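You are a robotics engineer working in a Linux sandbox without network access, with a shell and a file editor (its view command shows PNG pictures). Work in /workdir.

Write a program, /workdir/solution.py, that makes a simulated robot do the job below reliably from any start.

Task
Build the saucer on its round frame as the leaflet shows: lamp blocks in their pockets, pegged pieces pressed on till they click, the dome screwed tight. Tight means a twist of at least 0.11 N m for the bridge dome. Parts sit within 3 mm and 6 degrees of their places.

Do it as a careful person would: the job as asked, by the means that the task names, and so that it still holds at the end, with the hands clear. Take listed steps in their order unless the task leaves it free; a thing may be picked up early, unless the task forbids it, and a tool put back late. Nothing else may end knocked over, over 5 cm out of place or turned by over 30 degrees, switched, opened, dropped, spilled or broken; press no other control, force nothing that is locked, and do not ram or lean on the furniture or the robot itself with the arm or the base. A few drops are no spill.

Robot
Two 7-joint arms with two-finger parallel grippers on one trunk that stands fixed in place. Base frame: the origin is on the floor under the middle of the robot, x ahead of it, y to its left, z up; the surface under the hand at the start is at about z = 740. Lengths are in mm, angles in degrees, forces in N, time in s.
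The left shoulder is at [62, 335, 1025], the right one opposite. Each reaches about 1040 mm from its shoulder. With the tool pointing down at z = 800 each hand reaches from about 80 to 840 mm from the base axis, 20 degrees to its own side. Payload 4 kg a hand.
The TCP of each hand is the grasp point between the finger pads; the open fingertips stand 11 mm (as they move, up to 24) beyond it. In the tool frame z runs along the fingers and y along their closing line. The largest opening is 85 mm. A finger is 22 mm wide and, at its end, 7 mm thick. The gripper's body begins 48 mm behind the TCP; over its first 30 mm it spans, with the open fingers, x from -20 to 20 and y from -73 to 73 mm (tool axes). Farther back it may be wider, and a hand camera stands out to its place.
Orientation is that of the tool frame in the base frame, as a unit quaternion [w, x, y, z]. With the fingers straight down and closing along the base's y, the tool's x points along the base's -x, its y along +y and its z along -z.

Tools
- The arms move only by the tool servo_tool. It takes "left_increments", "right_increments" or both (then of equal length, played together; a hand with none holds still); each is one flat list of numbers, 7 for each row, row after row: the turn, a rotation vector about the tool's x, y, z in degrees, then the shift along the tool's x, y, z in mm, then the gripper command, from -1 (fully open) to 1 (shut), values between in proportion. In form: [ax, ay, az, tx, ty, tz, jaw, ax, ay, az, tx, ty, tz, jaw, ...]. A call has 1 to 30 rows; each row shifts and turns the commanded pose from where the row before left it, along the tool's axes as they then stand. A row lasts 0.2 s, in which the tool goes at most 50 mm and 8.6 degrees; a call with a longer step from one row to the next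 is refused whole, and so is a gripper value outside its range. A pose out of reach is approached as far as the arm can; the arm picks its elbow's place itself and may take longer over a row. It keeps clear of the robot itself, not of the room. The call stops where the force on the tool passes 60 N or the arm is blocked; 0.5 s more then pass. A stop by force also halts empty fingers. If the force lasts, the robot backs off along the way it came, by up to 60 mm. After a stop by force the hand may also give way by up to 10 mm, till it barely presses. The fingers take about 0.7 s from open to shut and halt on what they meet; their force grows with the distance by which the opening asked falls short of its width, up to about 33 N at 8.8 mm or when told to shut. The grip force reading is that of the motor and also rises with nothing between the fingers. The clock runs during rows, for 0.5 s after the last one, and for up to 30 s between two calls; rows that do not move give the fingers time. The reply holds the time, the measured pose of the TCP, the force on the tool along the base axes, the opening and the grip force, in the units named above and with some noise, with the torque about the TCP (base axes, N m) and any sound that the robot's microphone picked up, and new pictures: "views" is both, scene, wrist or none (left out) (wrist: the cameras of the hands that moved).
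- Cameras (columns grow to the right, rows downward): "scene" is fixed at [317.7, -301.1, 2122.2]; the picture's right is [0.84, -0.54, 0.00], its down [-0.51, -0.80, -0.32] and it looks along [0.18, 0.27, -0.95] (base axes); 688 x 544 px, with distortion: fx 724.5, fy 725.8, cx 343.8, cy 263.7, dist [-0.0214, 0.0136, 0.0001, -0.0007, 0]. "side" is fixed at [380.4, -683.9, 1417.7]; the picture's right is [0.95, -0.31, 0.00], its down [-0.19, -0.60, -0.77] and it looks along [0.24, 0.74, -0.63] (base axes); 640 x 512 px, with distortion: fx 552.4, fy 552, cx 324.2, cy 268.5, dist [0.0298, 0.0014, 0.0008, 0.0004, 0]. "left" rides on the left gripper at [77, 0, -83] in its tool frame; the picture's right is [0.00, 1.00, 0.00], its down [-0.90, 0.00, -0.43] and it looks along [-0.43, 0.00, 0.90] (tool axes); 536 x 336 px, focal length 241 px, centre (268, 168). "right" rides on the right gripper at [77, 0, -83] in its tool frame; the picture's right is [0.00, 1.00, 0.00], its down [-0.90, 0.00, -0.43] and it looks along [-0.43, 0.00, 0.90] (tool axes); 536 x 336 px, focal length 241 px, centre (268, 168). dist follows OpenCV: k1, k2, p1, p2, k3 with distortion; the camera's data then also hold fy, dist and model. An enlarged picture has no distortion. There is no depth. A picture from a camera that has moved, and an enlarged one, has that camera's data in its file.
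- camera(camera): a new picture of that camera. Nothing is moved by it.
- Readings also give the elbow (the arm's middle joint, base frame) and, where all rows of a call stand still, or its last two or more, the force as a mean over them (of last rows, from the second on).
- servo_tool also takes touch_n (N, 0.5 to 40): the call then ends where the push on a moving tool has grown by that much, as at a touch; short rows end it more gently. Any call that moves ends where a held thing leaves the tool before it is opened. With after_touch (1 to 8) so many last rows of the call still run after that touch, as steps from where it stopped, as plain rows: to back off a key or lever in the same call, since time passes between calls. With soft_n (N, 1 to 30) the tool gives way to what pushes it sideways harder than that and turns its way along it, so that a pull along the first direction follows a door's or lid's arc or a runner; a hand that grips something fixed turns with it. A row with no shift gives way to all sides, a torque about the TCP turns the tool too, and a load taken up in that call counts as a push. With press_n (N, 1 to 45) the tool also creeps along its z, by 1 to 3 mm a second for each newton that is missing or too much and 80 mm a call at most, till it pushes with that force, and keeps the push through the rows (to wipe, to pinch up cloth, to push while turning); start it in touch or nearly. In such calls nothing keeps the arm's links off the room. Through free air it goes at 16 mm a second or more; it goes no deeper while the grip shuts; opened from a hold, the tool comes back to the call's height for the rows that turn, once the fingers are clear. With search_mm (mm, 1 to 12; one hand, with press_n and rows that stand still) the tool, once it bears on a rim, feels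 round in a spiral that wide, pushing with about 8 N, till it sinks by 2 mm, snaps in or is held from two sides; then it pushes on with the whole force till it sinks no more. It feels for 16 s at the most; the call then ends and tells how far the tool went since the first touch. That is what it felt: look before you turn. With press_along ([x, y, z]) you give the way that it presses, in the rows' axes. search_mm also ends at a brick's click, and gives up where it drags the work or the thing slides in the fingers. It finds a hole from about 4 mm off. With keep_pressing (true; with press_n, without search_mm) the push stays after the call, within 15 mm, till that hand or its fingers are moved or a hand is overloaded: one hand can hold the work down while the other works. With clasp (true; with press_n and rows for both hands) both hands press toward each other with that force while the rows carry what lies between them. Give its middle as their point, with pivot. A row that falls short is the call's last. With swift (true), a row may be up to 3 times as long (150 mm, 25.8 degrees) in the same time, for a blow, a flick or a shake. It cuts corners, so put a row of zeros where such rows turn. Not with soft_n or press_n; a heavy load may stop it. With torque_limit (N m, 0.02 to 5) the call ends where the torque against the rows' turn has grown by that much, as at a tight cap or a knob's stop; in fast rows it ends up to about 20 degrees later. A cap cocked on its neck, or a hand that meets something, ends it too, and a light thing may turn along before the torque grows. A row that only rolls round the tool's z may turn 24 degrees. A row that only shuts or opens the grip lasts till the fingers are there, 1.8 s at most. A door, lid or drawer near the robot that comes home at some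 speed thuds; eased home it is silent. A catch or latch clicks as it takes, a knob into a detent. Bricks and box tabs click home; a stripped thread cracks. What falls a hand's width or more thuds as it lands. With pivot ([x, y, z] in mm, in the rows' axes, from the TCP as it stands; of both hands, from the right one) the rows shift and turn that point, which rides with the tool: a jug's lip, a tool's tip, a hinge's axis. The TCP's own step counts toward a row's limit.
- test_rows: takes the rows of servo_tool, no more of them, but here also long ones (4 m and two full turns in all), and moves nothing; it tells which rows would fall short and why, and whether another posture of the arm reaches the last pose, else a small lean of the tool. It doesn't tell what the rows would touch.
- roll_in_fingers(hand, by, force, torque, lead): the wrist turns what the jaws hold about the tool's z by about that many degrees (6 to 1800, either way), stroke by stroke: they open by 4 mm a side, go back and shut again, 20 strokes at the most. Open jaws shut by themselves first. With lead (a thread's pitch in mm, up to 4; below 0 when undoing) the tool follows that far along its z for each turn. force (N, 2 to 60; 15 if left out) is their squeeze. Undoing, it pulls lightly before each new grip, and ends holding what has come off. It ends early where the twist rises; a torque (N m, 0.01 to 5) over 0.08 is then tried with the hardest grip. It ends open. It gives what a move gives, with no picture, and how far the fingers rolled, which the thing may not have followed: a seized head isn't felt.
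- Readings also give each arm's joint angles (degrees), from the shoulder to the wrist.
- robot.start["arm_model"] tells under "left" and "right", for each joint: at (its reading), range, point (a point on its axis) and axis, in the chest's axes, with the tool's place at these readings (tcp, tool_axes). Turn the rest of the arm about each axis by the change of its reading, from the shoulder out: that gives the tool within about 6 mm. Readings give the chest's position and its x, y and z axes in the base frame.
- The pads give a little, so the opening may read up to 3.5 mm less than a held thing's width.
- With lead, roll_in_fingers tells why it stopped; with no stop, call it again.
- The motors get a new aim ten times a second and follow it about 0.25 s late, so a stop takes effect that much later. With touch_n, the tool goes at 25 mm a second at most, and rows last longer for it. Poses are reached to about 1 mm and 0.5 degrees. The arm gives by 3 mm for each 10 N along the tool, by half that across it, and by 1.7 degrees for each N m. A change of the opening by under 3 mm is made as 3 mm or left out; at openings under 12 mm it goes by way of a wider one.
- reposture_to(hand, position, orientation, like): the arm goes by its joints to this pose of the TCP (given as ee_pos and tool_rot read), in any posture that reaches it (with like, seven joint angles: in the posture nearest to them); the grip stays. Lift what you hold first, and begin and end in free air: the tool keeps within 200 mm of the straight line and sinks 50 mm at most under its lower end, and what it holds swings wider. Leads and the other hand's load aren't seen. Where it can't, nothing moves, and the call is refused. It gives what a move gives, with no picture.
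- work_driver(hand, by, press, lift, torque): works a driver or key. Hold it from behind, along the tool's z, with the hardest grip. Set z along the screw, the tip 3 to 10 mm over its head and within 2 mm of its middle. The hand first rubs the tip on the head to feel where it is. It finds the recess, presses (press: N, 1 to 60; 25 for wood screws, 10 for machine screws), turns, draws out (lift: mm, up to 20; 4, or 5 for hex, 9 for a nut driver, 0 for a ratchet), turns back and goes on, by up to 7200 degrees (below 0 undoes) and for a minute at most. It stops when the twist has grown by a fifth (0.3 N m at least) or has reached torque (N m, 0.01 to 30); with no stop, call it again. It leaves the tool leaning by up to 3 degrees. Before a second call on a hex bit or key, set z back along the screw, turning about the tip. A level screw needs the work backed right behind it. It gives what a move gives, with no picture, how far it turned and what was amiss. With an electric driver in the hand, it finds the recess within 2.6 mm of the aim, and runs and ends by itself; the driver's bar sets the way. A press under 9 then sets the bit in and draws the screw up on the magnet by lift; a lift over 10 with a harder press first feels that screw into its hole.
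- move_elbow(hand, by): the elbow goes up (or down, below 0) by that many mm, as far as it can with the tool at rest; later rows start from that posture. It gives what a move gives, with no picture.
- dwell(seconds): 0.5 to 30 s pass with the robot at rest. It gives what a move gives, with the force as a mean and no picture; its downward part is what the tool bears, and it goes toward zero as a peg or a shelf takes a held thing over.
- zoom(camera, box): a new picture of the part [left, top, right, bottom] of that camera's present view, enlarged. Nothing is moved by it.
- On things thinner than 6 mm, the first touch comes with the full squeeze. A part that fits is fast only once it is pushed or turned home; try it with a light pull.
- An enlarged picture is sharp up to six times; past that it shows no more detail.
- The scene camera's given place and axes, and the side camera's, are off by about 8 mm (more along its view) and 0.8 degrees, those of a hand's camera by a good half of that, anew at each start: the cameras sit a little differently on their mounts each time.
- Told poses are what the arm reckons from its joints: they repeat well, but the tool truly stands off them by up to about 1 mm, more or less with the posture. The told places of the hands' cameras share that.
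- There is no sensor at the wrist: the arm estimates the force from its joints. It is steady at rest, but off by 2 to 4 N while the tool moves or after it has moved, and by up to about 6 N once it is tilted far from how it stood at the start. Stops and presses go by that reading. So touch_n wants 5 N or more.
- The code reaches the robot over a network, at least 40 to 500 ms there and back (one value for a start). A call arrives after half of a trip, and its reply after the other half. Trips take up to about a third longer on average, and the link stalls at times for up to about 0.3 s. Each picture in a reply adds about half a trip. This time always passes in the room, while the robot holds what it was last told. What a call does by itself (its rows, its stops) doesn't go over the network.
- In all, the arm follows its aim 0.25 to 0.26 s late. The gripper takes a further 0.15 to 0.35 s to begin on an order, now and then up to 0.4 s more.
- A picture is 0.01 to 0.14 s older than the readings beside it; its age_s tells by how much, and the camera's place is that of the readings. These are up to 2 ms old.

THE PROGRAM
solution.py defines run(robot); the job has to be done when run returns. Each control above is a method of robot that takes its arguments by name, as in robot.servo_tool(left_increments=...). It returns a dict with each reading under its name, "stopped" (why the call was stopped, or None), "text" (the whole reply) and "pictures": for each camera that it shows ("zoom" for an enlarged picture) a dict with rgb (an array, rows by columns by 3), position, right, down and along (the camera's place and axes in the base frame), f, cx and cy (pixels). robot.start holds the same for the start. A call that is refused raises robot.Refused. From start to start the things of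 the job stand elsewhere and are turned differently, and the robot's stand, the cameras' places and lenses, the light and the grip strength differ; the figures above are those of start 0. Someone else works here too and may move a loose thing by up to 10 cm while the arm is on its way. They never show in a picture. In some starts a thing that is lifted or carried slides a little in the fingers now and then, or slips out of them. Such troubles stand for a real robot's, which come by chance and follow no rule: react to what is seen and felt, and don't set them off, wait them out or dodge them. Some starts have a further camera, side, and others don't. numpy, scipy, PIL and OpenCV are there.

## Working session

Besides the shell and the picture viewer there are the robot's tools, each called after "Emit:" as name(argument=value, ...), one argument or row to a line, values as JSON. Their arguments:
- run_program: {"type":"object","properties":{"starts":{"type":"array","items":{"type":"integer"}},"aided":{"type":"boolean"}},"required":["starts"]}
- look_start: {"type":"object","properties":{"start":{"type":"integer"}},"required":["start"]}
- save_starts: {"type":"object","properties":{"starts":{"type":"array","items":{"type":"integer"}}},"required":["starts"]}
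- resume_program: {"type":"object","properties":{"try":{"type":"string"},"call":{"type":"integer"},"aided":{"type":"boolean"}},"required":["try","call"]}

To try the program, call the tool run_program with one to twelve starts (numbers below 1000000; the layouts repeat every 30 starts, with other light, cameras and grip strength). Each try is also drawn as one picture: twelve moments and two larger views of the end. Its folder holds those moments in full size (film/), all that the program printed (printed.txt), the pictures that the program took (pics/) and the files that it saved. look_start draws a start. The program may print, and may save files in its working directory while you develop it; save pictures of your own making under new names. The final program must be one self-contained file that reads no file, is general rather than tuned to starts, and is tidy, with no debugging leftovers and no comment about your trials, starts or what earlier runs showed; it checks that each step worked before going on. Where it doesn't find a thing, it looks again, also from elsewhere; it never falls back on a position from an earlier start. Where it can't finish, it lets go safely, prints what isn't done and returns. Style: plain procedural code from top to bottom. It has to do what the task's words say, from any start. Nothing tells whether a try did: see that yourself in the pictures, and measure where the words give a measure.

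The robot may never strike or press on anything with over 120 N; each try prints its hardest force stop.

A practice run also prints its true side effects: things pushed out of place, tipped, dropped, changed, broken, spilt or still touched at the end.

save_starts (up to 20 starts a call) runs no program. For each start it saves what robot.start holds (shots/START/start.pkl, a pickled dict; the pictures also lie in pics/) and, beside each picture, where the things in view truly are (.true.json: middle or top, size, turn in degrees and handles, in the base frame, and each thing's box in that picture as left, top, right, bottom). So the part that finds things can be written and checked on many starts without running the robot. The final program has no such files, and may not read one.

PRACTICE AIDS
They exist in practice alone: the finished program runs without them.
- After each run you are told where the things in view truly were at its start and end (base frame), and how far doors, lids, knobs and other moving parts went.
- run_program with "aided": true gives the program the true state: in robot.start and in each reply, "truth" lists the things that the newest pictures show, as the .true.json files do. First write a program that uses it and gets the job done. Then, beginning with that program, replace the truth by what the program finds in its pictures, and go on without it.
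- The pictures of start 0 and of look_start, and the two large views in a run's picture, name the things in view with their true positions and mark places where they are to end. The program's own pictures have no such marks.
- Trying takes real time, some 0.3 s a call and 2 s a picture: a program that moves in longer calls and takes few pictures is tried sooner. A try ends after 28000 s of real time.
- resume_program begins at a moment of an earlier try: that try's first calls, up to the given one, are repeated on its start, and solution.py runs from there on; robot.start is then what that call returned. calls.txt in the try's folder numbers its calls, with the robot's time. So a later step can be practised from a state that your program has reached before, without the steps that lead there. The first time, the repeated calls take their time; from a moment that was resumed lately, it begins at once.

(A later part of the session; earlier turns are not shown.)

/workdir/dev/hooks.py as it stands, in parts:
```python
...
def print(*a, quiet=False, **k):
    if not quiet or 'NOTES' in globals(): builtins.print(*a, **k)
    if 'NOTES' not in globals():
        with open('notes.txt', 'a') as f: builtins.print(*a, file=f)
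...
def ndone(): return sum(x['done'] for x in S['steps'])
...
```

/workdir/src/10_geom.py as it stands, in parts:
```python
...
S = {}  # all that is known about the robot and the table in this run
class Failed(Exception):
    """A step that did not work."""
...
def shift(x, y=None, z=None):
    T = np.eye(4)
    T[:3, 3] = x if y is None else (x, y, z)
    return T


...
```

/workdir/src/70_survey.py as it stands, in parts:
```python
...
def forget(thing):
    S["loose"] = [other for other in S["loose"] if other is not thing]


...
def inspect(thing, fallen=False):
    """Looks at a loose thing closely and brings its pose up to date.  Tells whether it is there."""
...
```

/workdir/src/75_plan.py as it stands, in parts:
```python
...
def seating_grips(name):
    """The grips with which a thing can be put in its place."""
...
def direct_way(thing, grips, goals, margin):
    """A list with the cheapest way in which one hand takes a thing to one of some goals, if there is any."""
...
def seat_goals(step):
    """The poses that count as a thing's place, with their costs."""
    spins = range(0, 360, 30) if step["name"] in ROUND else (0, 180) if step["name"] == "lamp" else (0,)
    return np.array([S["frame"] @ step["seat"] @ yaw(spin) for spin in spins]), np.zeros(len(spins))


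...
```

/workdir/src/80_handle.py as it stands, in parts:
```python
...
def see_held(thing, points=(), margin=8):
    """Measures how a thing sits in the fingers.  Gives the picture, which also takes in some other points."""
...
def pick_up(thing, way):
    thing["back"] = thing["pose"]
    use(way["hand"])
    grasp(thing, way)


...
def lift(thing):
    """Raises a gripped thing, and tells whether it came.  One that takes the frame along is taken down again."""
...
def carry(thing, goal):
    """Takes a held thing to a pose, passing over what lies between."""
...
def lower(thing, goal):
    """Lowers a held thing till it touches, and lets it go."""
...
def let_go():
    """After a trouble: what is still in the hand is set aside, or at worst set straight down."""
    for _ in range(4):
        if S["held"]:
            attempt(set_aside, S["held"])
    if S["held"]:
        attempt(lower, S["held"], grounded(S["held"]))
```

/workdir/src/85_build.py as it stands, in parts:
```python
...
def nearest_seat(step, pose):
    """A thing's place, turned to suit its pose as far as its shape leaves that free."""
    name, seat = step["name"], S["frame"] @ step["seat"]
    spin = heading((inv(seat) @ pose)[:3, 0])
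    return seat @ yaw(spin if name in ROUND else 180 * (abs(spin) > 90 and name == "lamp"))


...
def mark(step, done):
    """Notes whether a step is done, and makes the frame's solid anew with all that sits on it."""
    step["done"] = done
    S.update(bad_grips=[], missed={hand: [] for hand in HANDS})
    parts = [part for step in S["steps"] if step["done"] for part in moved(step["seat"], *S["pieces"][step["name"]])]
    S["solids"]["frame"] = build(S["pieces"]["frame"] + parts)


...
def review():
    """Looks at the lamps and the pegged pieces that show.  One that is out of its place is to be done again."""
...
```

```bash
cd /workdir && cat > dev/nudge.py <<'EOF'

# stress test: a lamp is put out of its pocket once, and the review runs at several steps
_install = install
NUDGED = set()
def install(step):
    k = ndone()
    if k in NUDGES and k not in NUDGED and step["name"] != "lamp":
        NUDGED.add(k); s0 = S["steps"][k - 5]
        if NUDGES[k] is not None:
            mark(s0, False)
            thing = {"name": "lamp", "pose": S["frame"] @ s0["seat"], "troubles": 0}; S["loose"].append(thing)
            try:
                inspect(thing)
                ways = direct_way(thing, seating_grips("lamp"), seat_goals(s0), .7)
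                if not ways: raise Failed("no way")
                pick_up(thing, ways[0]); lift(thing)
                goal = nearest_seat(s0, thing["pose"]) @ NUDGES[k]
                carry(thing, shift(0, 0, 12) @ goal); see_held(thing); lower(thing, goal)
                print("NUDGED", k, S["reply"]["time"])
            except Failed as e:
                print("NUDGE FAILED", e); let_go()
            forget(thing); mark(s0, True)
        review()
        print("REVIEWED", k, "->", ndone(), S["reply"]["time"])
        return
    _install(step)
NUDGES = {7: shift(6, 0, 4.8), 9: None, 12: None, 15: None, 18: None}
EOF
./mk.sh dev/nudge.py; sed -n 1,400p src/10_geom.py src/20_arm.py
```

```text
2626 solution.py
"""Builds the saucer model on its frame, in the order of the leaflet.

Every part is found and measured with the hand cameras by fitting its edges.  Poses are 4 x 4
matrices in the base frame; lengths are in mm, angles in degrees.
"""
import functools
import itertools

import cv2
import numpy as np
from scipy import ndimage
from scipy.spatial import cKDTree
from scipy.spatial.transform import Rotation

HANDS = ("left", "right")
UP = np.array([0.0, 0.0, 1.0])
S = {}  # all that is known about the robot and the table in this run


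class Failed(Exception):
    """A step that did not work."""


def attempt(step, *arguments):
    """Takes a step and tells whether it worked.  If not, it prints why."""
    try:
        step(*arguments)
    except Failed as trouble:
        print(trouble)
        return False
    return True


# ---------------------------------------------------------------- poses

def unit(v):
    return np.asarray(v, float) / max(np.linalg.norm(v), 1e-9)


def turn(vector):
    """The pose that turns by a rotation vector."""
    T = np.eye(4)
    T[:3, :3] = cv2.Rodrigues(np.radians(np.asarray(vector, float)))[0]
    return T


def yaw(angle):
    return turn([0, 0, angle])


def shift(x, y=None, z=None):
    T = np.eye(4)
    T[:3, 3] = x if y is None else (x, y, z)
    return T


def inv(T):
    I = np.eye(4)
    I[:3, :3] = T[:3, :3].T
    I[:3, 3] = -T[:3, :3].T @ T[:3, 3]
    return I


def apply(T, points):
    return np.asarray(points, float) @ T[:3, :3].T + T[:3, 3]


def placed(T, position):
    """The orientation of T at another position."""
    T = T.copy()
    T[:3, 3] = position
    return T


def about(point, vector):
    """The motion that turns by a rotation vector about a point."""
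    return shift(point) @ turn(vector) @ shift(-np.asarray(point, float))


def rotvec(T):
    return Rotation.from_matrix(T[:3, :3]).as_rotvec(degrees=True)


def angle_between(a, b):
    return np.degrees(np.arctan2(np.linalg.norm(np.cross(a, b)), np.dot(a, b)))


def tilt(T):
    """How far the z axis of a pose leans from the vertical."""
    return angle_between(T[:3, 2], UP)


def heading(v):
    return np.degrees(np.arctan2(v[1], v[0]))


def wrap(angle, period=360):
    return (angle + period / 2) % period - period / 2


def polar(r, angle, z=0.0):
    r, angle, z = np.broadcast_arrays(r, np.radians(angle), z)
    return np.stack([r * np.cos(angle), r * np.sin(angle), z], -1).astype(float)


def blend(A, B, share):
    """The pose that lies a share of the way from A to B."""
    return placed(A @ turn(share * rotvec(inv(A) @ B)), A[:3, 3] + share * (B[:3, 3] - A[:3, 3]))


def distance(A, B):
    """How far apart two poses are, in mm and in degrees."""
    return np.linalg.norm(A[:3, 3] - B[:3, 3]), np.linalg.norm(rotvec(inv(A) @ B))


DOWN = turn([0, 180, 0])  # fingers down, camera towards the robot


# ---------------------------------------------------------------- arm model

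LEAN = 6  # how far the elbows are kept leaning outwards


def joints(hand):
    return np.array(S["reply"][hand + "_joint angles"], float)


def forward(hand, q):
    """The tool pose at joint angles q, with a point on each joint and its axis."""
    model = S["arms"][hand]
    T, points, axes = S["chest"], [], []
    for point, axis, angle in zip(model["point"], model["axis"], q - model["at"]):
        points.append(T[:3, :3] @ point + T[:3, 3])
        axes.append(T[:3, :3] @ axis)
        step = turn(axis * angle)
        step[:3, 3] = point - step[:3, :3] @ point
        T = T @ step
    return T @ model["tool"], np.array(points), np.array(axes)


def elbow_lean(hand, q):
    """How far the elbow leans outwards from the top of its circle."""
    points = forward(hand, q)[1]
    along = unit(points[5] - points[1])
    top = unit(UP - along * along[2])
    out = np.cross(top, along) * (1 if hand == "left" else -1)
    return np.degrees(np.arctan2((points[3] - points[1]) @ out, (points[3] - points[1]) @ top))


def joint_step(hand, q, goal, lean=None):
    """One least-squares step of the joints towards a pose, and the miss before it."""
    T, points, axes = forward(hand, q)
    error = np.r_[(goal[:3, 3] - T[:3, 3]) / 1000, np.radians(rotvec(goal @ inv(T)))]
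    J = np.r_[np.cross(axes, (T[:3, 3] - points) / 1000).T, axes.T]
    step = np.degrees(J.T @ np.linalg.solve(J @ J.T + 1e-5 * np.eye(6), error))
    if lean is not None:
        free = np.linalg.svd(J)[2][-1]
        now = elbow_lean(hand, q)
        rate = elbow_lean(hand, q + free) - now
        step = step + free * np.clip((lean - now) * rate / (rate ** 2 + 0.02), -15, 15)
    return q + step * min(1, 25 / max(np.abs(step).max(), 1e-9)), np.linalg.norm(error)


def joint_room(hand, q):
    """The smallest distance of a joint from the end of its range."""
    low, high = S["arms"][hand]["range"].T
    return min((q - low).min(), (high - q).min(), q[3] - 8)


def within_reach(hand, T, spare=0):
    arm = S["arms"][hand]
    span = np.linalg.norm(T[..., :3, 3] - arm["hand_length"] * T[..., :3, 2] - arm["shoulder"], axis=-1)
    return (265 < span) & (span < arm["length"] - 5 - spare)


def posture(hand, T):
    """Joint angles with the elbow up that put the tool at T, or None."""
    if not within_reach(hand, T):
        return None
    arm = S["arms"][hand]
    wrist = T[:3, 3] - arm["hand_length"] * T[:3, 2]
    q = np.array([0.0, 35, 0, 75, 0, 65, 0])
    side = forward(hand, q)[2][0, 2]
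    q[0] = side * heading(wrist - arm["shoulder"])
    now, _, axes = forward(hand, q)
    q[6] = rotvec(T @ inv(now)) @ axes[6]
    for _ in range(25):
        before = q
        q, miss = joint_step(hand, q, T, LEAN)
        if miss < 1e-3 and np.abs(q - before).max() < 0.5:
            q[6] = wrap(q[6])
            return q
    return None


def follow(hand, q, poses, lean=LEAN):
    """The joint angles after the tool has gone through the poses, and the least room on the way.

    Without a lean, the elbow wanders as it does when the arm is left to itself.
    """
    room, start = joint_room(hand, q), forward(hand, q)[0]
    for goal in poses:
        mm, degrees = distance(start, goal)
        count = int(max(mm / 60, degrees / 20)) + 1
        for share in np.arange(1, count + 1) / count:
            T = blend(start, goal, share)
            if not within_reach(hand, T):
                return q, -90.0
            for _ in range(4):
                q, miss = joint_step(hand, q, T, lean)
                if miss < 0.01:
                    break
            room = min(room, joint_room(hand, q))
        start = goal
    return q, room


def read_arms(start):
    S["chest"] = shift(start["chest position"])
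    S["chest"][:3, :3] = np.array(start["chest axes"]).T
    S["arms"] = {}
    for hand in HANDS:
        told = start["arm_model"][hand]
        arm = {key: np.array(told[key], float) for key in ("at", "range", "point")}
        arm["axis"] = np.array([unit(axis) for axis in told["axis"]])
        arm["tool"] = shift(told["tcp"])
        arm["tool"][:3, :3] = Rotation.from_matrix(np.array(told["tool_axes"]).T).as_matrix()
        shoulder, elbow, wrist = arm["point"][[1, 3, 5]]
        arm["shoulder"] = apply(S["chest"], shoulder)
        arm["length"] = np.linalg.norm(elbow - shoulder) + np.linalg.norm(wrist - elbow)
        arm["hand_length"] = np.linalg.norm(told["tcp"] - wrist)
        S["arms"][hand] = arm
```

Emit:
run_program(
  starts=[2041,2196],
)

```text
start 2041: the program ran to its end; ended at 1663 s after 812 calls; force stops 0; side effects: none; picture: runs/040_start2041/film.png
truly, at the start (base frame, mm): window lamp block middle [420.0, 138.0, 752.0], turned -177.0 degrees; window lamp block middle [439.0, 187.0, 756.0], turned 100.0 degrees; window lamp block middle [485.0, 191.0, 756.0], turned 90.0 degrees; window lamp block middle [456.0, -11.0, 756.0], turned 0.0 degrees; window lamp block middle [416.0, -56.0, 744.0], turned -114.0 degrees; window lamp block middle [456.0, -95.0, 756.0], turned 0.0 degrees; bridge tower middle [652.0, -387.0, 768.0], turned -95.0 degrees; red hatch deck panel middle [588.0, 224.0, 757.0], turned -126.0 degrees; yellow hatch deck panel middle [460.0, 424.0, 757.0], turned -39.0 degrees; blue hatch deck panel middle [722.0, 362.0, 757.0], turned 146.0 degrees; green hatch deck panel middle [586.0, 368.0, 757.0], turned 64.0 degrees; orange hatch deck panel middle [744.0, 206.0, 757.0], turned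 -26.0 degrees; black hatch deck panel middle [456.0, 263.0, 757.0], turned -176.0 degrees; purple band hull piece middle [761.0, -237.0, 762.0], turned -37.0 degrees; white band hull piece middle [451.0, -188.0, 764.0], turned -133.0 degrees; teal band hull piece middle [624.0, -243.0, 764.0], turned 131.0 degrees
truly, at the end (base frame, mm): window lamp block middle [610.0, -84.0, 759.0], turned 174.0 degrees; window lamp block middle [611.0, 104.0, 759.0], turned -174.0 degrees; window lamp block middle [537.0, 55.0, 759.0], turned -118.0 degrees; window lamp block middle [692.0, -51.0, 759.0], turned 50.0 degrees; window lamp block middle [537.0, -35.0, 759.0], turned -62.0 degrees; window lamp block middle [692.0, 71.0, 759.0], turned -50.0 degrees; bridge tower middle [621.0, 10.0, 776.0], turned -65.0 degrees; red hatch deck panel middle [691.0, 72.0, 766.0], turned -90.0 degrees; yellow hatch deck panel middle [609.0, 98.0, 766.0], turned -90.0 degrees; blue hatch deck panel middle [542.0, 59.0, 765.0], turned -90.0 degrees; green hatch deck panel middle [541.0, -38.0, 765.0], turned -90.0 degrees; orange hatch deck panel middle [610.0, -78.0, 765.0], turned -90.0 degrees; black hatch deck panel middle [691.0, -52.0, 765.0], turned -90.0 degrees; purple band hull piece middle [635.0, 49.0, 772.0], turned -90.0 degrees; white band hull piece middle [577.0, 10.0, 772.0], turned -90.0 degrees; teal band hull piece middle [636.0, -28.0, 772.0], turned -90.0 degrees
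NUDGED 7 602.8
it does not sit right
REVIEWED 7 -> 6 647.2
REVIEWED 9 -> 9 810.2
REVIEWED 12 -> 12 977.9
REVIEWED 15 -> 15 1175.9
REVIEWED 18 -> 18 1383.6
The saucer is built.

start 2196: the program ran to its end; ended at 1645 s after 826 calls; force stops 0; side effects: none; picture: runs/040_start2196/film.png
truly, at the start (base frame, mm): window lamp block middle [351.0, 181.0, 756.0], turned 31.0 degrees; window lamp block middle [366.0, 144.0, 756.0], turned -141.0 degrees; window lamp block middle [317.0, 82.0, 744.0], turned -82.0 degrees; window lamp block middle [356.0, 39.0, 756.0], turned 0.0 degrees; window lamp block middle [317.0, 0.0, 744.0], turned 120.0 degrees; window lamp block middle [367.0, 99.0, 756.0], turned 3.0 degrees; bridge tower middle [545.0, -290.0, 768.0], turned -90.0 degrees; red hatch deck panel middle [488.0, 274.0, 757.0], turned -126.0 degrees; yellow hatch deck panel middle [355.0, 465.0, 757.0], turned 146.0 degrees; blue hatch deck panel middle [664.0, 466.0, 753.0], turned -56.0 degrees; green hatch deck panel middle [486.0, 418.0, 757.0], turned 64.0 degrees; orange hatch deck panel middle [642.0, 262.0, 757.0], turned -106.0 degrees; black hatch deck panel middle [390.0, 270.0, 757.0], turned -53.0 degrees; purple band hull piece middle [653.0, -223.0, 763.0], turned 79.0 degrees; white band hull piece middle [389.0, -171.0, 764.0], turned 62.0 degrees; teal band hull piece middle [515.0, -146.0, 764.0], turned -43.0 degrees
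truly, at the end (base frame, mm): window lamp block middle [508.0, 154.0, 759.0], turned 7.0 degrees; window lamp block middle [592.0, 1.0, 759.0], turned -129.0 degrees; window lamp block middle [511.0, -33.0, 759.0], turned -5.0 degrees; window lamp block middle [591.0, 122.0, 759.0], turned -49.0 degrees; window lamp block middle [437.0, 16.0, 759.0], turned -61.0 degrees; window lamp block middle [435.0, 104.0, 759.0], turned 63.0 degrees; bridge tower middle [519.0, 61.0, 776.0], turned -89.0 degrees; red hatch deck panel middle [589.0, 124.0, 766.0], turned -89.0 degrees; yellow hatch deck panel middle [507.0, 149.0, 765.0], turned -89.0 degrees; blue hatch deck panel middle [439.0, 108.0, 765.0], turned -89.0 degrees; green hatch deck panel middle [441.0, 11.0, 765.0], turned -89.0 degrees; orange hatch deck panel middle [510.0, -28.0, 765.0], turned -89.0 degrees; black hatch deck panel middle [590.0, 0.0, 765.0], turned -89.0 degrees; purple band hull piece middle [533.0, 99.0, 772.0], turned -89.0 degrees; white band hull piece middle [475.0, 60.0, 772.0], turned -89.0 degrees; teal band hull piece middle [535.0, 23.0, 772.0], turned -89.0 degrees
NUDGED 7 584.3
it does not sit right
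REVIEWED 7 -> 6 627.6
REVIEWED 9 -> 9 793.6
REVIEWED 12 -> 12 952.6
REVIEWED 15 -> 15 1146.9
REVIEWED 18 -> 18 1363.6
The saucer is built.
```

```bash
cd /workdir && rm -rf dev/src_040 && cp -r src dev/src_040 && ./mk.sh final && python3 dev/lint.py solution.py; cat src/30_move.py src/40_cam.py src/50_shapes.py | grep -v '# dev$'
```

```text
2521 solution.py
unused globals: []
UNDEFINED attempt ['trouble']
UNDEFINED call ['refusal']
UNDEFINED install ['trouble']
{'mount': 3, 'busy': 6, 'steps': 5, 'heard': 3, 'arms': 12, 'missed': 2, 'opening': 4, 'mat': 18, 'chest': 4, 'amiss': 5, 'doubt': 4, 'cast': 3, 'frame': 30, 'aim': 16, 'reply': 10, 'held': 9, 'solids': 27, 'dropped': 4, 'leaflet': 6, 'table': 24, 'parked': 2, 'pieces': 4, 'loose': 11, 'bad_grips': 2, 'robot': 3}

# ---------------------------------------------------------------- moving

def tool(hand):
    """The measured pose of a hand's TCP."""
    w, x, y, z = S["reply"][hand + "_tool_rot"]
    T = shift(S["reply"][hand + "_ee_pos"])
    T[:3, :3] = Rotation.from_quat([x, y, z, w]).as_matrix()
    return T


def gap(hand):
    return S["reply"][hand + "_finger_gap"]


def force(hand):
    return np.array(S["reply"][hand + "_ft_force"], float)


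def call(name, **arguments):
    """Runs a control of the robot and keeps its readings."""
    try:
        reply = getattr(S["robot"], name)(**arguments)
    except S["robot"].Refused as refusal:
        raise Failed(f"{name} was refused: {refusal}")
    S["reply"] = {**S["reply"], **reply}
    sounds = [line for line in reply["text"].splitlines() if line.startswith("heard")]
    S["heard"] += sounds
    S["amiss"] |= any("pop" in sound for sound in sounds)
    return reply


def send(hand, rows, **options):
    """Plays rows of (turn, shift) with the present opening.  Returns the last reply."""
    jaw = float(np.clip(1 - S["opening"][hand] / 42.5, -1, 1))
    for first in range(0, len(rows), 30):
        flat = [float(v) for row in rows[first:first + 30] for v in (*row, jaw)]
        reply = call("servo_tool", **{hand + "_increments": flat}, views="none", **options)
        if reply["stopped"]:
            break
    return reply


def still(count):
    return [np.zeros(6)] * count


def move(hand, poses, step=45.0, rest=0, opening=None, **options):
    """Takes the tool straight through the poses.  Tells whether it got to the last one."""
    if opening is not None:
        S["opening"][hand] = opening
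    rows, start = [], S["aim"][hand]
    for goal in poses:
        mm, degrees = distance(start, goal)
        if mm < 0.01 and degrees < 0.01:
            continue
        count = int(max(mm / step, degrees / min(8.0, step / 3))) + 1
        stops = [blend(start, goal, i / count) for i in range(count + 1)]
        rows += [np.r_[rotvec(D), D[:3, 3]] for D in (inv(a) @ b for a, b in zip(stops, stops[1:]))]
        start = goal
    reply = send(hand, rows + still(rest) or still(1), **options)
    mm, degrees = distance(tool(hand), start)
    arrived = not reply["stopped"] and mm < 4 and degrees < 2
    S["aim"][hand] = start if arrived else tool(hand)
    return arrived


def routes(start, goal):
    """The two ways round from one tool pose to another, each as a list of poses."""
    lean_a, lean_b = (turn(unit(np.cross(-UP, T[:3, 2])) * angle_between(-UP, T[:3, 2])) for T in (start, goal))
    from_yaw, to_yaw = (heading((inv(L) @ T)[:3, 0]) for L, T in ((lean_a, start), (lean_b, goal)))
    short = wrap(to_yaw - from_yaw)
    for angle in (short, short - np.copysign(360, short)):
        count = int(abs(angle) / 60) + 1
        yield [placed(blend(lean_a, lean_b, s) @ yaw(s * angle) @ inv(lean_a) @ start,
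                      start[:3, 3] + s * (goal[:3, 3] - start[:3, 3]))
               for s in np.arange(1, count + 1) / count]


def best_route(hand, q, start, goal):
    """The route that keeps the joints in their ranges: its poses, the last joint angles, the room."""
    best = None
    for poses in routes(start, goal):
        end, room = follow(hand, q, poses)
        if best is None or room > best[2] + 1:
            best = poses, end, room
        if room > 12:
            break
    return best


def off_wall(points):
    """How far some points stay from the wall on the left."""
    if "mat" not in S:
        return np.inf
    return S["mat"]["half"][1] + WALL - apply(inv(S["mat"]["pose"]), points)[..., 1].max()


def elbow_astray(hand, q, most):
    """Whether the elbow leans by more than so many degrees, or leans out and comes near the wall."""
    lean = elbow_lean(hand, q)
    return abs(lean) > most or lean > LEAN + 4 and off_wall(forward(hand, q)[1][3]) < 130


def raise_elbow(hand):
    """Brings the elbow back towards the top of its circle where it has wandered off."""
    points, lean = forward(hand, joints(hand))[1], elbow_lean(hand, joints(hand))
    along = unit(points[5] - points[1])
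    radius = np.linalg.norm(np.cross(points[3] - points[1], along)) * np.hypot(*along[:2])
    rise = radius * (np.cos(np.radians(LEAN)) - np.cos(np.radians(lean)))
    if elbow_astray(hand, joints(hand), 18) and rise > 4:
        call("move_elbow", hand=hand, by=float(rise))


def swing(hand, poses, rest=0, **options):
    """Takes the tool through many poses, in stretches between which the elbow is brought back up.

    Gives the reason for a stop, if there was one.
    """
    while poses:
        raise_elbow(hand)
        q, count = joints(hand), 0
        while count < len(poses) and (count < 4 or count > len(poses) - 3 or not elbow_astray(hand, q, 26)):
            q = follow(hand, q, poses[count:count + 1], None)[0]
            count += 1
        stretch, poses = poses[:count], poses[count:]
        if not move(hand, stretch, rest=0 if poses else rest, **options) and S["reply"]["stopped"]:
            return S["reply"]["stopped"]
    return ""


def relief(known, cell, spread):
    """A function that tells how high some known points stand under other points, within a spread of cells."""
    heights = np.full((2000 // cell, 2000 // cell), S["table"])

    def cells(points):
        return tuple(np.clip((points[..., i] + 1000 * i) / cell, 0, len(heights) - 1).astype(int) for i in (0, 1))

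    np.maximum.at(heights, cells(known), known[:, 2])
    heights = ndimage.maximum_filter(heights, spread)
    return lambda points: heights[cells(points)]


def over_things(poses, points):
    """A path in short steps, each raised till some points that ride with the tool pass over all that is known."""
    path = poses[:1]
    for start, goal in zip(poses, poses[1:]):
        mm, degrees = distance(start, goal)
        count = int(max(mm / 22, degrees / 7.5)) + 1
        path += [blend(start, goal, (i + 1) / count) for i in range(count)]
    under = relief(obstacles(), 5, 7)
    heights = [T[2, 3] + max((under(apply(T, points)) + 12 - apply(T, points)[:, 2]).max(), 0) for T in path]
    return [placed(T, [*T[:2, 3], z]) for T, z in zip(path, ndimage.maximum_filter1d(heights, 3))]


def travel(hand, goal, height=0.0, load=(), **options):
    """Goes to a pose through free air, no lower than a height, and tells whether it got there.

    The load is points of a thing in the hand.
    """
    start = S["aim"][hand]
    lifted = [placed(T, [*T[:2, 3], max(T[2, 3], height)]) for T in (start, goal)]
    q = follow(hand, joints(hand), lifted[:1])[0]
    poses, _, room = best_route(hand, q, *lifted)
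    if room < 2 and posture(hand, lifted[1]) is not None and reposture(hand, goal):
        poses, lifted[0] = lifted[1:], S["aim"][hand]
    opening = max(gap(hand), options.get("opening", 0))
    poses = over_things(lifted[:1] + poses, np.concatenate([hand_points(opening), np.reshape(load, (-1, 3))]))
    stop = swing(hand, poses + [goal], **options)
    if "left the tool" in stop:
        return False
    arrived = not stop and distance(tool(hand), goal)[0] < 10
    if not arrived:
        S["missed"][hand].append(goal)
    if stop:
        raise Failed("the arm was stopped on its way")
    return arrived


def reposture(hand, goal):
    """Swings the arm by its joints to its usual posture, well above a pose."""
    here = S["aim"][hand]
    move(hand, [placed(here, [*here[:2, 3], max(here[2, 3], S["table"] + 200)])])
    above = placed(goal, [*goal[:2, 3], max(goal[2, 3], S["table"] + 200)])
    for _ in range(8):
        q = posture(hand, above)
        if q is not None:
            x, y, z, w = Rotation.from_matrix(above[:3, :3]).as_quat()
            try:
                call("reposture_to", hand=hand, position=above[:3, 3].tolist(),
                     orientation=[float(w), float(x), float(y), float(z)], like=np.clip(q, -174, 174).tolist())
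            except Failed:
                return False
            S["aim"][hand] = tool(hand)
            return True
        above = shift(-15 * unit(above[:3, 3] - S["arms"][hand]["shoulder"])) @ above
    return False


# ---------------------------------------------------------------- cameras

MOUNT = shift(77, 0, -83) @ turn([0, -25.5, 0]) @ yaw(90)  # a hand camera in its tool frame
WIDTH, HEIGHT, FOCAL = 536, 336, 240.7


def camera_pose(view):
    return view["tool"] @ S["mount"][view["hand"]]


def project(view, points):
    """The pixels of points in the base frame."""
    d = apply(inv(camera_pose(view)), points)
    return view["centre"] + view["f"] * d[..., :2] / np.maximum(d[..., 2:], 1)


def picture(hand, box):
    """An enlarged picture of a part of a hand camera's view."""
    shot = S["robot"].zoom(camera=hand, box=[float(v) for v in box])["pictures"]["zoom"]
    told = shift(shot["position"])
    told[:3, :3] = Rotation.from_matrix(np.stack([shot["right"], shot["down"], shot["along"]], 1)).as_matrix()
    return {"hand": hand, "tool": told @ inv(MOUNT), "read": tool(hand), "gap": gap(hand), "rgb": shot["rgb"],
            "f": shot["f"], "centre": np.array([shot["cx"], shot["cy"]]) - 0.5}


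def picture_of(hand, points, margin):
    """A picture that takes in some points and a margin around them, as far as the camera's view allows."""
    size = np.array([WIDTH, HEIGHT])
    whole = {"hand": hand, "tool": tool(hand), "f": FOCAL, "centre": size / 2}
    pixels = project(whole, points)
    spare = margin * FOCAL / np.linalg.norm(np.mean(points, 0) - camera_pose(whole)[:3, 3])
    low, high = np.clip(pixels.min(0) - spare, 0, size), np.clip(pixels.max(0) + spare, 0, size)
    extent = size * np.clip(((high - low) / size).max(), 0.17, 1)
    corner = np.clip((low + high - extent) / 2, 0, size - extent)
    return picture(hand, np.round([*corner, *(corner + extent)]))


def looking(point, far, facing, lean=25.5):
    """The tool pose whose camera has a point a little above the middle of its view.

    With the usual lean the camera looks straight down; facing is the tool's yaw.
    """
    T = yaw(facing) @ turn([0, lean, 0]) @ DOWN
    sight = (T @ MOUNT)[:3, :3] @ unit([0, -0.12, 1])
    return placed(T @ MOUNT, point - far * sight) @ inv(MOUNT)


def leaned_into_reach(hand, T, point, most=45):
    """A tool pose tipped about a point towards the shoulder, or away from it, until the arm gets there."""
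    axis = unit(np.cross(UP, S["arms"][hand]["shoulder"] - T[:3, 3]))
    for angle in sorted(range(-most, most + 1, 3), key=abs):
        tipped = about(point, angle * axis) @ T
        if within_reach(hand, tipped, 12):
            return tipped
    return T


# ---------------------------------------------------------------- shapes


def piece(rings, colour, cut=0):
    """Outlines stacked from bottom to top.  With cut 1 it is a hollow from above, with -1 from below."""
    return {"rings": np.array(rings, float), "colour": colour, "cut": cut}


def drum(profile, colour, cut=0):
    """A round piece from a list of (radius, height)."""
    angles = np.linspace(0, 360, max(24, int(2.2 * np.max(profile, 0)[0])), endpoint=False)
    return piece([polar(r, angles, z) for r, z in profile], colour, cut)


def block(profile, colour, cut=0):
    """A square piece from a list of (half length, half width, height)."""
    along, across = (np.linspace(-1, 1, max(2, int(half)), endpoint=False) for half in profile[0][:2])
    x = np.r_[along, 1 + 0 * across, -along, -1 + 0 * across]
    y = np.r_[-1 + 0 * along, across, 1 + 0 * along, -across]
    return piece([np.c_[a * x, b * y, z + 0 * x] for a, b, z in profile], colour, cut)


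def sector(inner, outer, half, low, high, colour, cut=0):
    """A piece of a ring about the saucer's axis.  Its heights are functions of the radius."""
    side = np.linspace(inner, outer, int((outer - inner) / 2.2), endpoint=False)
    out, back = (np.linspace(-half, half, int(r * half / 65) + 2, endpoint=False) for r in (outer, inner))
    r = np.r_[side, outer + 0 * out, inner + outer - side, inner + 0 * back]
    angle = np.r_[-half + 0 * side, out, half + 0 * side, -back]
    return piece([polar(r, angle, low(r)), polar(r, angle, high(r))], colour, cut)


def moved(T, *pieces):
    return [{**p, "rings": apply(T, p["rings"])} for p in pieces]


def units(vectors):
    return vectors / np.maximum(np.linalg.norm(vectors, axis=-1, keepdims=True), 1e-9)


def mesh(p):
    """The edges of a piece as rows of (middle, stretch, normal, other normal), and its side faces."""
    rings = p["rings"] * [1, 1, -1] if p["cut"] < 0 else p["rings"]
    rings = rings[::-1] if p["cut"] < 0 else rings
    along = np.roll(rings, -1, 1) - rings
    middles = rings + along / 2
    rise = np.diff(rings, axis=0)
    sides = units(np.cross(along[1:] + along[:-1], np.diff(middles, axis=0))) * (-1 if p["cut"] else 1)
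    faces = np.concatenate([0 * sides[:1] - UP, sides, 0 * sides[:1] + UP])
    edges = [np.stack([middles, along, faces[:-1], faces[1:]], -2).reshape(-1, 4, 3)]
    spots = []
    for band, normals in enumerate(sides):
        count = int(np.abs(rise[band, :, 2]).max() / 2.5 + 0.7)
        for share in (np.arange(count) + 0.5) / max(count, 1):
            points = rings[band] + share * rise[band]
            edges.append(np.stack([points, rise[band] / count, np.roll(normals, 1, 0), normals], 1))
            spots.append(np.stack([points + along[band] / 2, normals], 1))
    edges, spots = np.concatenate(edges), np.concatenate(spots + [np.zeros((0, 2, 3))])
    flip = [1, 1, -1 if p["cut"] < 0 else 1]
    return edges * flip, spots * flip


def cells_of(solid, points):
    """Where points, in a solid's own frame, lie on its height maps."""
    cells = ((points[..., :2] - solid["low"][:2]) / solid["cell"] + 0.5).astype(int)
    cells = np.clip(cells, 0, np.array(solid["top"].shape) - 1)
    return cells[..., 0], cells[..., 1]


def contains(solid, points):
    cells = cells_of(solid, points)
    return (points[..., 2] < solid["top"][cells]) & (points[..., 2] > solid["bottom"][cells])


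def height_maps(pieces, x, y, cell):
    """The heights of the top and the bottom of some pieces on a grid, and the colours of both."""
    heights, paint = np.stack([0 * x - 99, 0 * x + 99]), np.zeros((2, *x.shape), np.uint8)
    for p in pieces:
        for ring in p["rings"]:
            outline = np.round((ring[:, 1::-1] - [y.min(), x.min()]) / cell * 16).astype(np.int32)
            where = np.nonzero(cv2.fillPoly(np.zeros(x.shape, np.uint8), [outline], 1, shift=4))
            radii = np.hypot(ring[:, 0], ring[:, 1])
            z = np.interp(np.hypot(x[where], y[where]), np.sort(radii), ring[np.argsort(radii), 2])
            for side, way in enumerate((1, -1)):
                changed = (p["cut"] != -way) & ((z - heights[side][where]) * (-way if p["cut"] else way) > 0)
                heights[side][where] = np.where(changed, z, heights[side][where])
                paint[side][where] = np.where(changed, COLOURS.index(p["colour"]), paint[side][where])
    return heights, paint


def build(pieces, cell=0.4):
    """A solid: its height maps on a grid, the edges that may show, and spots of its surface with their colours."""
    corners = np.concatenate([p["rings"].reshape(-1, 3) for p in pieces])
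    low, high = corners.min(0) - 2.5 * cell, corners.max(0) + 2.5 * cell
    x, y = np.meshgrid(*(np.arange(low[i], high[i], cell) for i in (0, 1)), indexing="ij")
    (top, bottom), paints = height_maps(pieces, x, y, cell)
    solid, filled = {"low": low, "high": high, "cell": cell, "top": top, "bottom": bottom}, top > bottom

    meshes = [mesh(p) for p in pieces]
    edges = np.concatenate([m[0] for m in meshes])
    steep = np.where(np.abs(edges[:, 2:3, 2]) < np.abs(edges[:, 3:4, 2]), edges[:, 2], edges[:, 3])
    flat = (edges[:, 2] + edges[:, 3] - steep)[:, 2:] * UP
    bent = (edges[:, 2] * edges[:, 3]).sum(1) < 0.99999
    solid["edges"] = edges[bent & ~contains(solid, edges[:, 0] + 1.75 * cell * steep - 0.03 * flat)]

    spots, colours = [], []
    for z, paint, way in zip((top, bottom), paints, (1, -1)):
        plain = (cv2.dilate(paint, np.ones((5, 5))) == cv2.erode(paint, np.ones((5, 5)))) & filled
        plain &= (np.indices(x.shape) % int(np.clip(np.sqrt(plain.sum() / 300), 3, 10)) == 0).all(0)
        spots.append(np.stack([np.c_[x[plain], y[plain], z[plain]], np.tile(way * UP, (plain.sum(), 1))], 1))
        colours.append(paint[plain])
    spots = np.concatenate(spots + [m[1] for m in meshes])
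    colours = np.concatenate(colours + [np.full(len(m[1]), COLOURS.index(p["colour"])) for m, p in zip(meshes, pieces)])
    bare = ~contains(solid, spots[:, 0] + 1.75 * cell * spots[:, 1])
    solid["spots"], solid["colours"] = spots[bare], colours[bare]
    solid["points"] = np.concatenate([solid["edges"][:, 0], solid["spots"][:, 0]])
    areas = cell ** 2 * np.array([np.bincount(paint[filled], minlength=len(COLOURS)) for paint in paints])
    solid["areas"] = {COLOURS[c]: areas[0, c] or areas[1, c] for c in np.unique(solid["colours"])}
    solid["centre"] = np.array([x[filled].mean(), y[filled].mean(), (top + bottom)[filled].mean() / 2])
    solid["size"] = np.linalg.norm(solid["points"] - solid["centre"], axis=1).max()
    return solid


# ---------------------------------------------------------------- the kit

# log(red / green) and log(blue / green), the spread of each, and the range of log brightness against the mat's
TINTS = {"grey": (0.02, -0.01, 0.17, 0.17, -0.1, 1.5), "black": (0.05, 0, 0.25, 0.25, -5, 0.25),
         "white": (0.02, 0, 0.15, 0.15, 0.7, 3), "cream": (0.05, -0.15, 0.15, 0.2, 0.4, 3),
         "amber": (0.2, -0.9, 0.35, 1.0, 0.2, 3), "metal": (0.1, -0.1, 0.3, 0.3, -1, 3),
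         "red": (0.95, -0.1, 0.4, 0.4, -0.7, 1), "beacon": (1.15, -0.05, 0.9, 0.3, -1.5, 2),
         "orange": (0.62, -0.85, 0.33, 0.33, -0.1, 1.2), "yellow": (0.24, -1.3, 0.45, 0.45, 0, 1.2),
         "green": (-0.65, -0.56, 0.23, 0.23, -0.5, 0.7), "teal": (-0.68, 0.04, 0.23, 0.23, -0.2, 1),
         "blue": (-0.39, 0.59, 0.25, 0.25, -0.4, 0.8), "purple": (0.37, 0.56, 0.3, 0.3, -0.2, 1),
         "board": (-0.5, -0.38, 0.55, 0.4, -0.7, 0.9), "diode": (0.06, -0.27, 0.15, 0.25, 0.2, 3),
         "dome": (-0.45, 0.35, 0.3, 0.3, -0.8, 1.2), "mat": (-0.41, -0.19, 0.15, 0.15, -1.5, 0.6),
         "wood": (0.25, -0.32, 0.18, 0.18, -3, 3), "shade": (0.03, -0.02, 0.2, 0.2, -3, 0.5),
         "hollow": (0.02, -0.01, 0.2, 0.2, -3, 1.5)}
COLOURS = list(TINTS)
FLOOR, DECK = 3.0, 8.0  # the frame's floor and the top of its ribs
PANELS = {"yellow": 96, "blue": 152, "red": 40, "black": -40, "orange": -96, "green": -152}
HULLS = {"teal": -68, "white": 180, "purple": 68}
# the radius and the two angles at which a piece has its pegs
PEGS = {"yellow": (94, -17.5, 21), "blue": (94, -21, 21), "red": (94, -14, 21),
        "black": (94, -21, 15), "orange": (94, -17.5, 15), "green": (94, -14, 15),
        "teal": (50, -36, 36), "white": (50, -29, 36), "purple": (50, -22, 36)}
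KIT = ["yellow panel", "blue panel", "red panel", "orange panel", "green panel", "teal hull", "purple hull",
       "black panel", "white hull", "tower", "board", "dome", "beacon", "wedge", "lamp"]  # the most distinct first
ROUND = ("tower", "dome", "beacon")
# What marks one end of a thing: spots on the mark, spots beside it, the way that end faces, and the tints that differ.
# A lamp block has yellow lights on top; the beacon and the tower have a dark hollow below.
MARKS = {"lamp": ([[x, 0, 12.2] for x in (-7, 0, 7)], [[x, y, 12.2] for x in (-7, 0, 7) for y in (-3.2, 3.2)],
                  UP, [0, 1, 0]),
         "beacon": (polar(0.8, range(0, 360, 120)), polar(4.8, range(0, 360, 60)), -UP, [0, 0, 0.4]),
         "tower": (polar(22, range(0, 360, 30)), polar(25.7, range(0, 360, 30)), -UP, [0, 0, 0.4])}
POCKET = 94.5  # the radius at which the lamps sit
MAT = 10.0  # the mat's thickness
WALL = 210.0  # how far the table reaches beyond the mat's left edge; there is a wall
APRON = 40.0  # how far it reaches beyond the mat's front edge
LEAFLET = 430.0  # the leaflet's width


def at_height(z):
    return lambda r: z + 0 * r


def vault(inner, outer, high, drop, extra=0.0):
    """The top of a deck piece, which falls away towards its rim."""
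    return lambda r: high + extra - drop * np.clip((r - inner) / (outer - inner), 0, 1) ** 1.6


def frame_pieces():
    pieces = [drum([(118, 0), (118, DECK)], "grey"), drum([(111, FLOOR), (111, DECK)], "grey", 1),
              drum([(76, FLOOR), (76, DECK)], "grey"), drum([(67, FLOOR), (67, DECK)], "grey", 1),
              drum([(32, FLOOR), (32, DECK)], "grey"), drum([(2.9, DECK), (2.9, 52.2), (2.1, 53)], "metal")]
    for angle in (12, 68, 124, 180, -124, -68, -12):
        pieces += moved(yaw(angle) @ shift(72, 0, 0), block([(42, 2.6, FLOOR), (42, 2.6, DECK)], "grey"))
    bosses = [(PEGS[colour][0], angle + a) for colour, angle in {**PANELS, **HULLS}.items() for a in PEGS[colour][1:]]
    for r, angle in bosses + [(52, 0), (83, 0)]:
        pieces += moved(shift(polar(r, angle)), drum([(5.2, FLOOR), (5.2, DECK)], "grey"),
                        drum([(1.8, DECK), (1.8, DECK + 5), (1.2, DECK + 6)], "grey"))
    for y in (-14, 14):
        pieces += moved(shift(4.8, y, 0), drum([(1.8, DECK), (1.8, DECK + 3), (1.2, DECK + 3.5)], "grey"))
    for colour, angle in PANELS.items():
        pieces += moved(shift(polar(81.5, angle)), drum([(5.2, FLOOR), (5.2, FLOOR + 0.1)], colour))
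        pieces += moved(pocket_seat(angle), block([(14.4, 6.4, 0), (14.4, 6.4, 4.6)], "grey"),
                        block([(12.5, 5.0, 0), (13.3, 5.3, 4.6)], "grey", 1))
    for colour, angle in HULLS.items():
        pieces += moved(shift(polar(50, angle + 14)), drum([(5.2, FLOOR), (5.2, FLOOR + 0.1)], colour))
    return pieces


def pocket_seat(angle):
    return yaw(angle) @ shift(POCKET, 0, FLOOR) @ yaw(90)


def lamp_pieces():
    pieces = [block([(12, 4.5, 0), (12, 4.5, 12)], "cream")]
    for x in (-7, 0, 7):
        pieces += moved(shift(x, 0, 0), drum([(2.1, 12), (2.1, 12.6)], "amber"))
    return pieces


def panel_pieces(colour):
    top = 72, 117, 14.7, 5.6
    return [sector(72, 117, 27.5, at_height(0), vault(*top), "grey"),
            sector(76.5, 92.5, 11, vault(*top), vault(*top, 0.4), colour)]


def hull_pieces(colour):
    top = 28, 71, 28, 4
    return [sector(28, 71, 55.5, at_height(0), vault(*top), "grey"),
            sector(35.7, 47.8, 36.4, vault(*top), vault(*top, 0.4), colour)]


def wedge_pieces():
    return [sector(28, 117, 11.5, at_height(0), vault(28, 117, 28, 8), "grey"),
            *moved(shift(92, 0, 0), block([(19.8, 12.9, 20), (19.8, 12.9, 33.5)], "grey")),
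            *moved(shift(90, 0, 0), drum([(2.4, 33.5), (2.4, 41.6)], "grey"))]


def board_pieces():
    pieces = [drum([(23, 8), (23, 9.6)], "board"), drum([(8, 9.6), (8, 19)], "black"),
              drum([(3.45, 8), (3.45, 19)], "black", 1)]
    for x, y, r in ((4.8, -14, 4), (4.8, 14, 4), (17, 0, 3), (-17, 0, 3)):
        pieces += moved(shift(x, y, 0), drum([(r, 0), (r, 8)], "black"))
    pieces += moved(shift(-16.5, 0, 0), block([(3.5, 7, 9.6), (3.5, 7, 14.9)], "white"))
    for angle in range(-120, 121, 40):
        pieces += moved(yaw(angle) @ shift(18, 0, 0), block([(1.5, 2, 9.6), (1.5, 2, 11)], "diode"))
    return pieces


def tower_pieces():
    return [drum([(26.5, 0), (27, 0.5), (27, 34.6), (25, 36.6)], "grey"), drum([(3.4, 34), (3.4, 36.6)], "black", 1)]


def dome_pieces():
    cap = [(19.4 * np.sin(a), 19.4 * np.cos(a) - 2.4) for a in np.radians(np.linspace(50.2, 4, 8))]
    return [drum([(15.2, 0), (16, 0.8), (16, 9.3)], "metal"), drum(cap, "dome")]


def beacon_pieces():
    return [drum([(6.9, 0), (6.9, 12.2), (6.1, 13)], "beacon")]


def sockets(places, height):
    return [part for place in places for part in moved(
        shift(place), drum([(4.2, 0), (4.2, height)], "grey"), drum([(2.2, 0), (2.2, 6)], "grey", -1))]


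def underside(name):
    """The hollows and sockets that show only from below."""
    colour, _, shape = name.rpartition(" ")
    if colour:
        inner, outer, half, height = (72, 117, 27.5, 7.5) if shape == "panel" else (28, 71, 55.5, 22)
        back = 2 / np.sin(np.radians(half))
        hollow = sector(inner + 2 - back, outer - 2 - back, half, at_height(0), at_height(height), "hollow", -1)
        return moved(shift(back, 0, 0), hollow) + sockets(polar(PEGS[colour][0], PEGS[colour][1:]), height)
    if name == "wedge":
        hollow = sector(20.5, 105.5, 11.5, at_height(0), at_height(18), "hollow", -1)
        return moved(shift(9.5, 0, 0), hollow) + sockets(polar([52, 83], 0), 18)
    holes = {"tower": (24.7, 34, "shade"), "dome": (3, 8, "metal"), "beacon": (2.6, 8, "beacon")}
    radius, height, colour = holes.get(name, (0, 0, ""))
    return [drum([(radius, 0), (radius, height)], colour, -1)] if radius else []


def seat_of(name):
    """A thing's place in the frame's own axes."""
    places = {"dome": (0, 0, DECK + 36.6), "beacon": (90, 0, DECK + 33.7)}
    return yaw({**PANELS, **HULLS}.get(name.split()[0], 0)) @ shift(*places.get(name, (0, 0, DECK)))


def steps():
    """The leaflet's steps in their order.  The cover is the piece that later hides a step's own."""
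    panels = [colour + " panel" for colour in PANELS]
    names = ["board", *panels, *(colour + " hull" for colour in HULLS), "wedge", "tower", "dome", "beacon"]
    places = [("lamp", pocket_seat(angle), panel) for angle, panel in zip(PANELS.values(), panels)]
    places += [(name, seat_of(name), "tower" if name == "board" else None) for name in names]
    return [{"name": name, "seat": seat, "cover": cover, "done": False, "fast": False, "chances": 16}
            for name, seat, cover in places]


def steps_left():
    return [step for step in S["steps"] if not step["done"]]


def make_solids():
    pieces = {"frame": frame_pieces(), "lamp": lamp_pieces(), "board": board_pieces(), "wedge": wedge_pieces(),
              "tower": tower_pieces(), "dome": dome_pieces(), "beacon": beacon_pieces()}
    pieces.update({colour + " panel": panel_pieces(colour) for colour in PANELS})
    pieces.update({colour + " hull": hull_pieces(colour) for colour in HULLS})
    S["pieces"] = pieces
    S["solids"] = {name: build(pieces[name]) for name in pieces}
    for name in filter(underside, pieces):
        closed = S["solids"][name]
        S["solids"][name] = build(pieces[name] + underside(name))
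        S["solids"][name].update(closed=closed, centre=closed["centre"], size=closed["size"])


def as_seen(solid, pose, eye):
    """A solid without its hollows, unless the eye is under its base."""
    return solid.get("closed", solid) if (eye - pose[:3, 3]) @ pose[:3, 2] > 0 else solid
```

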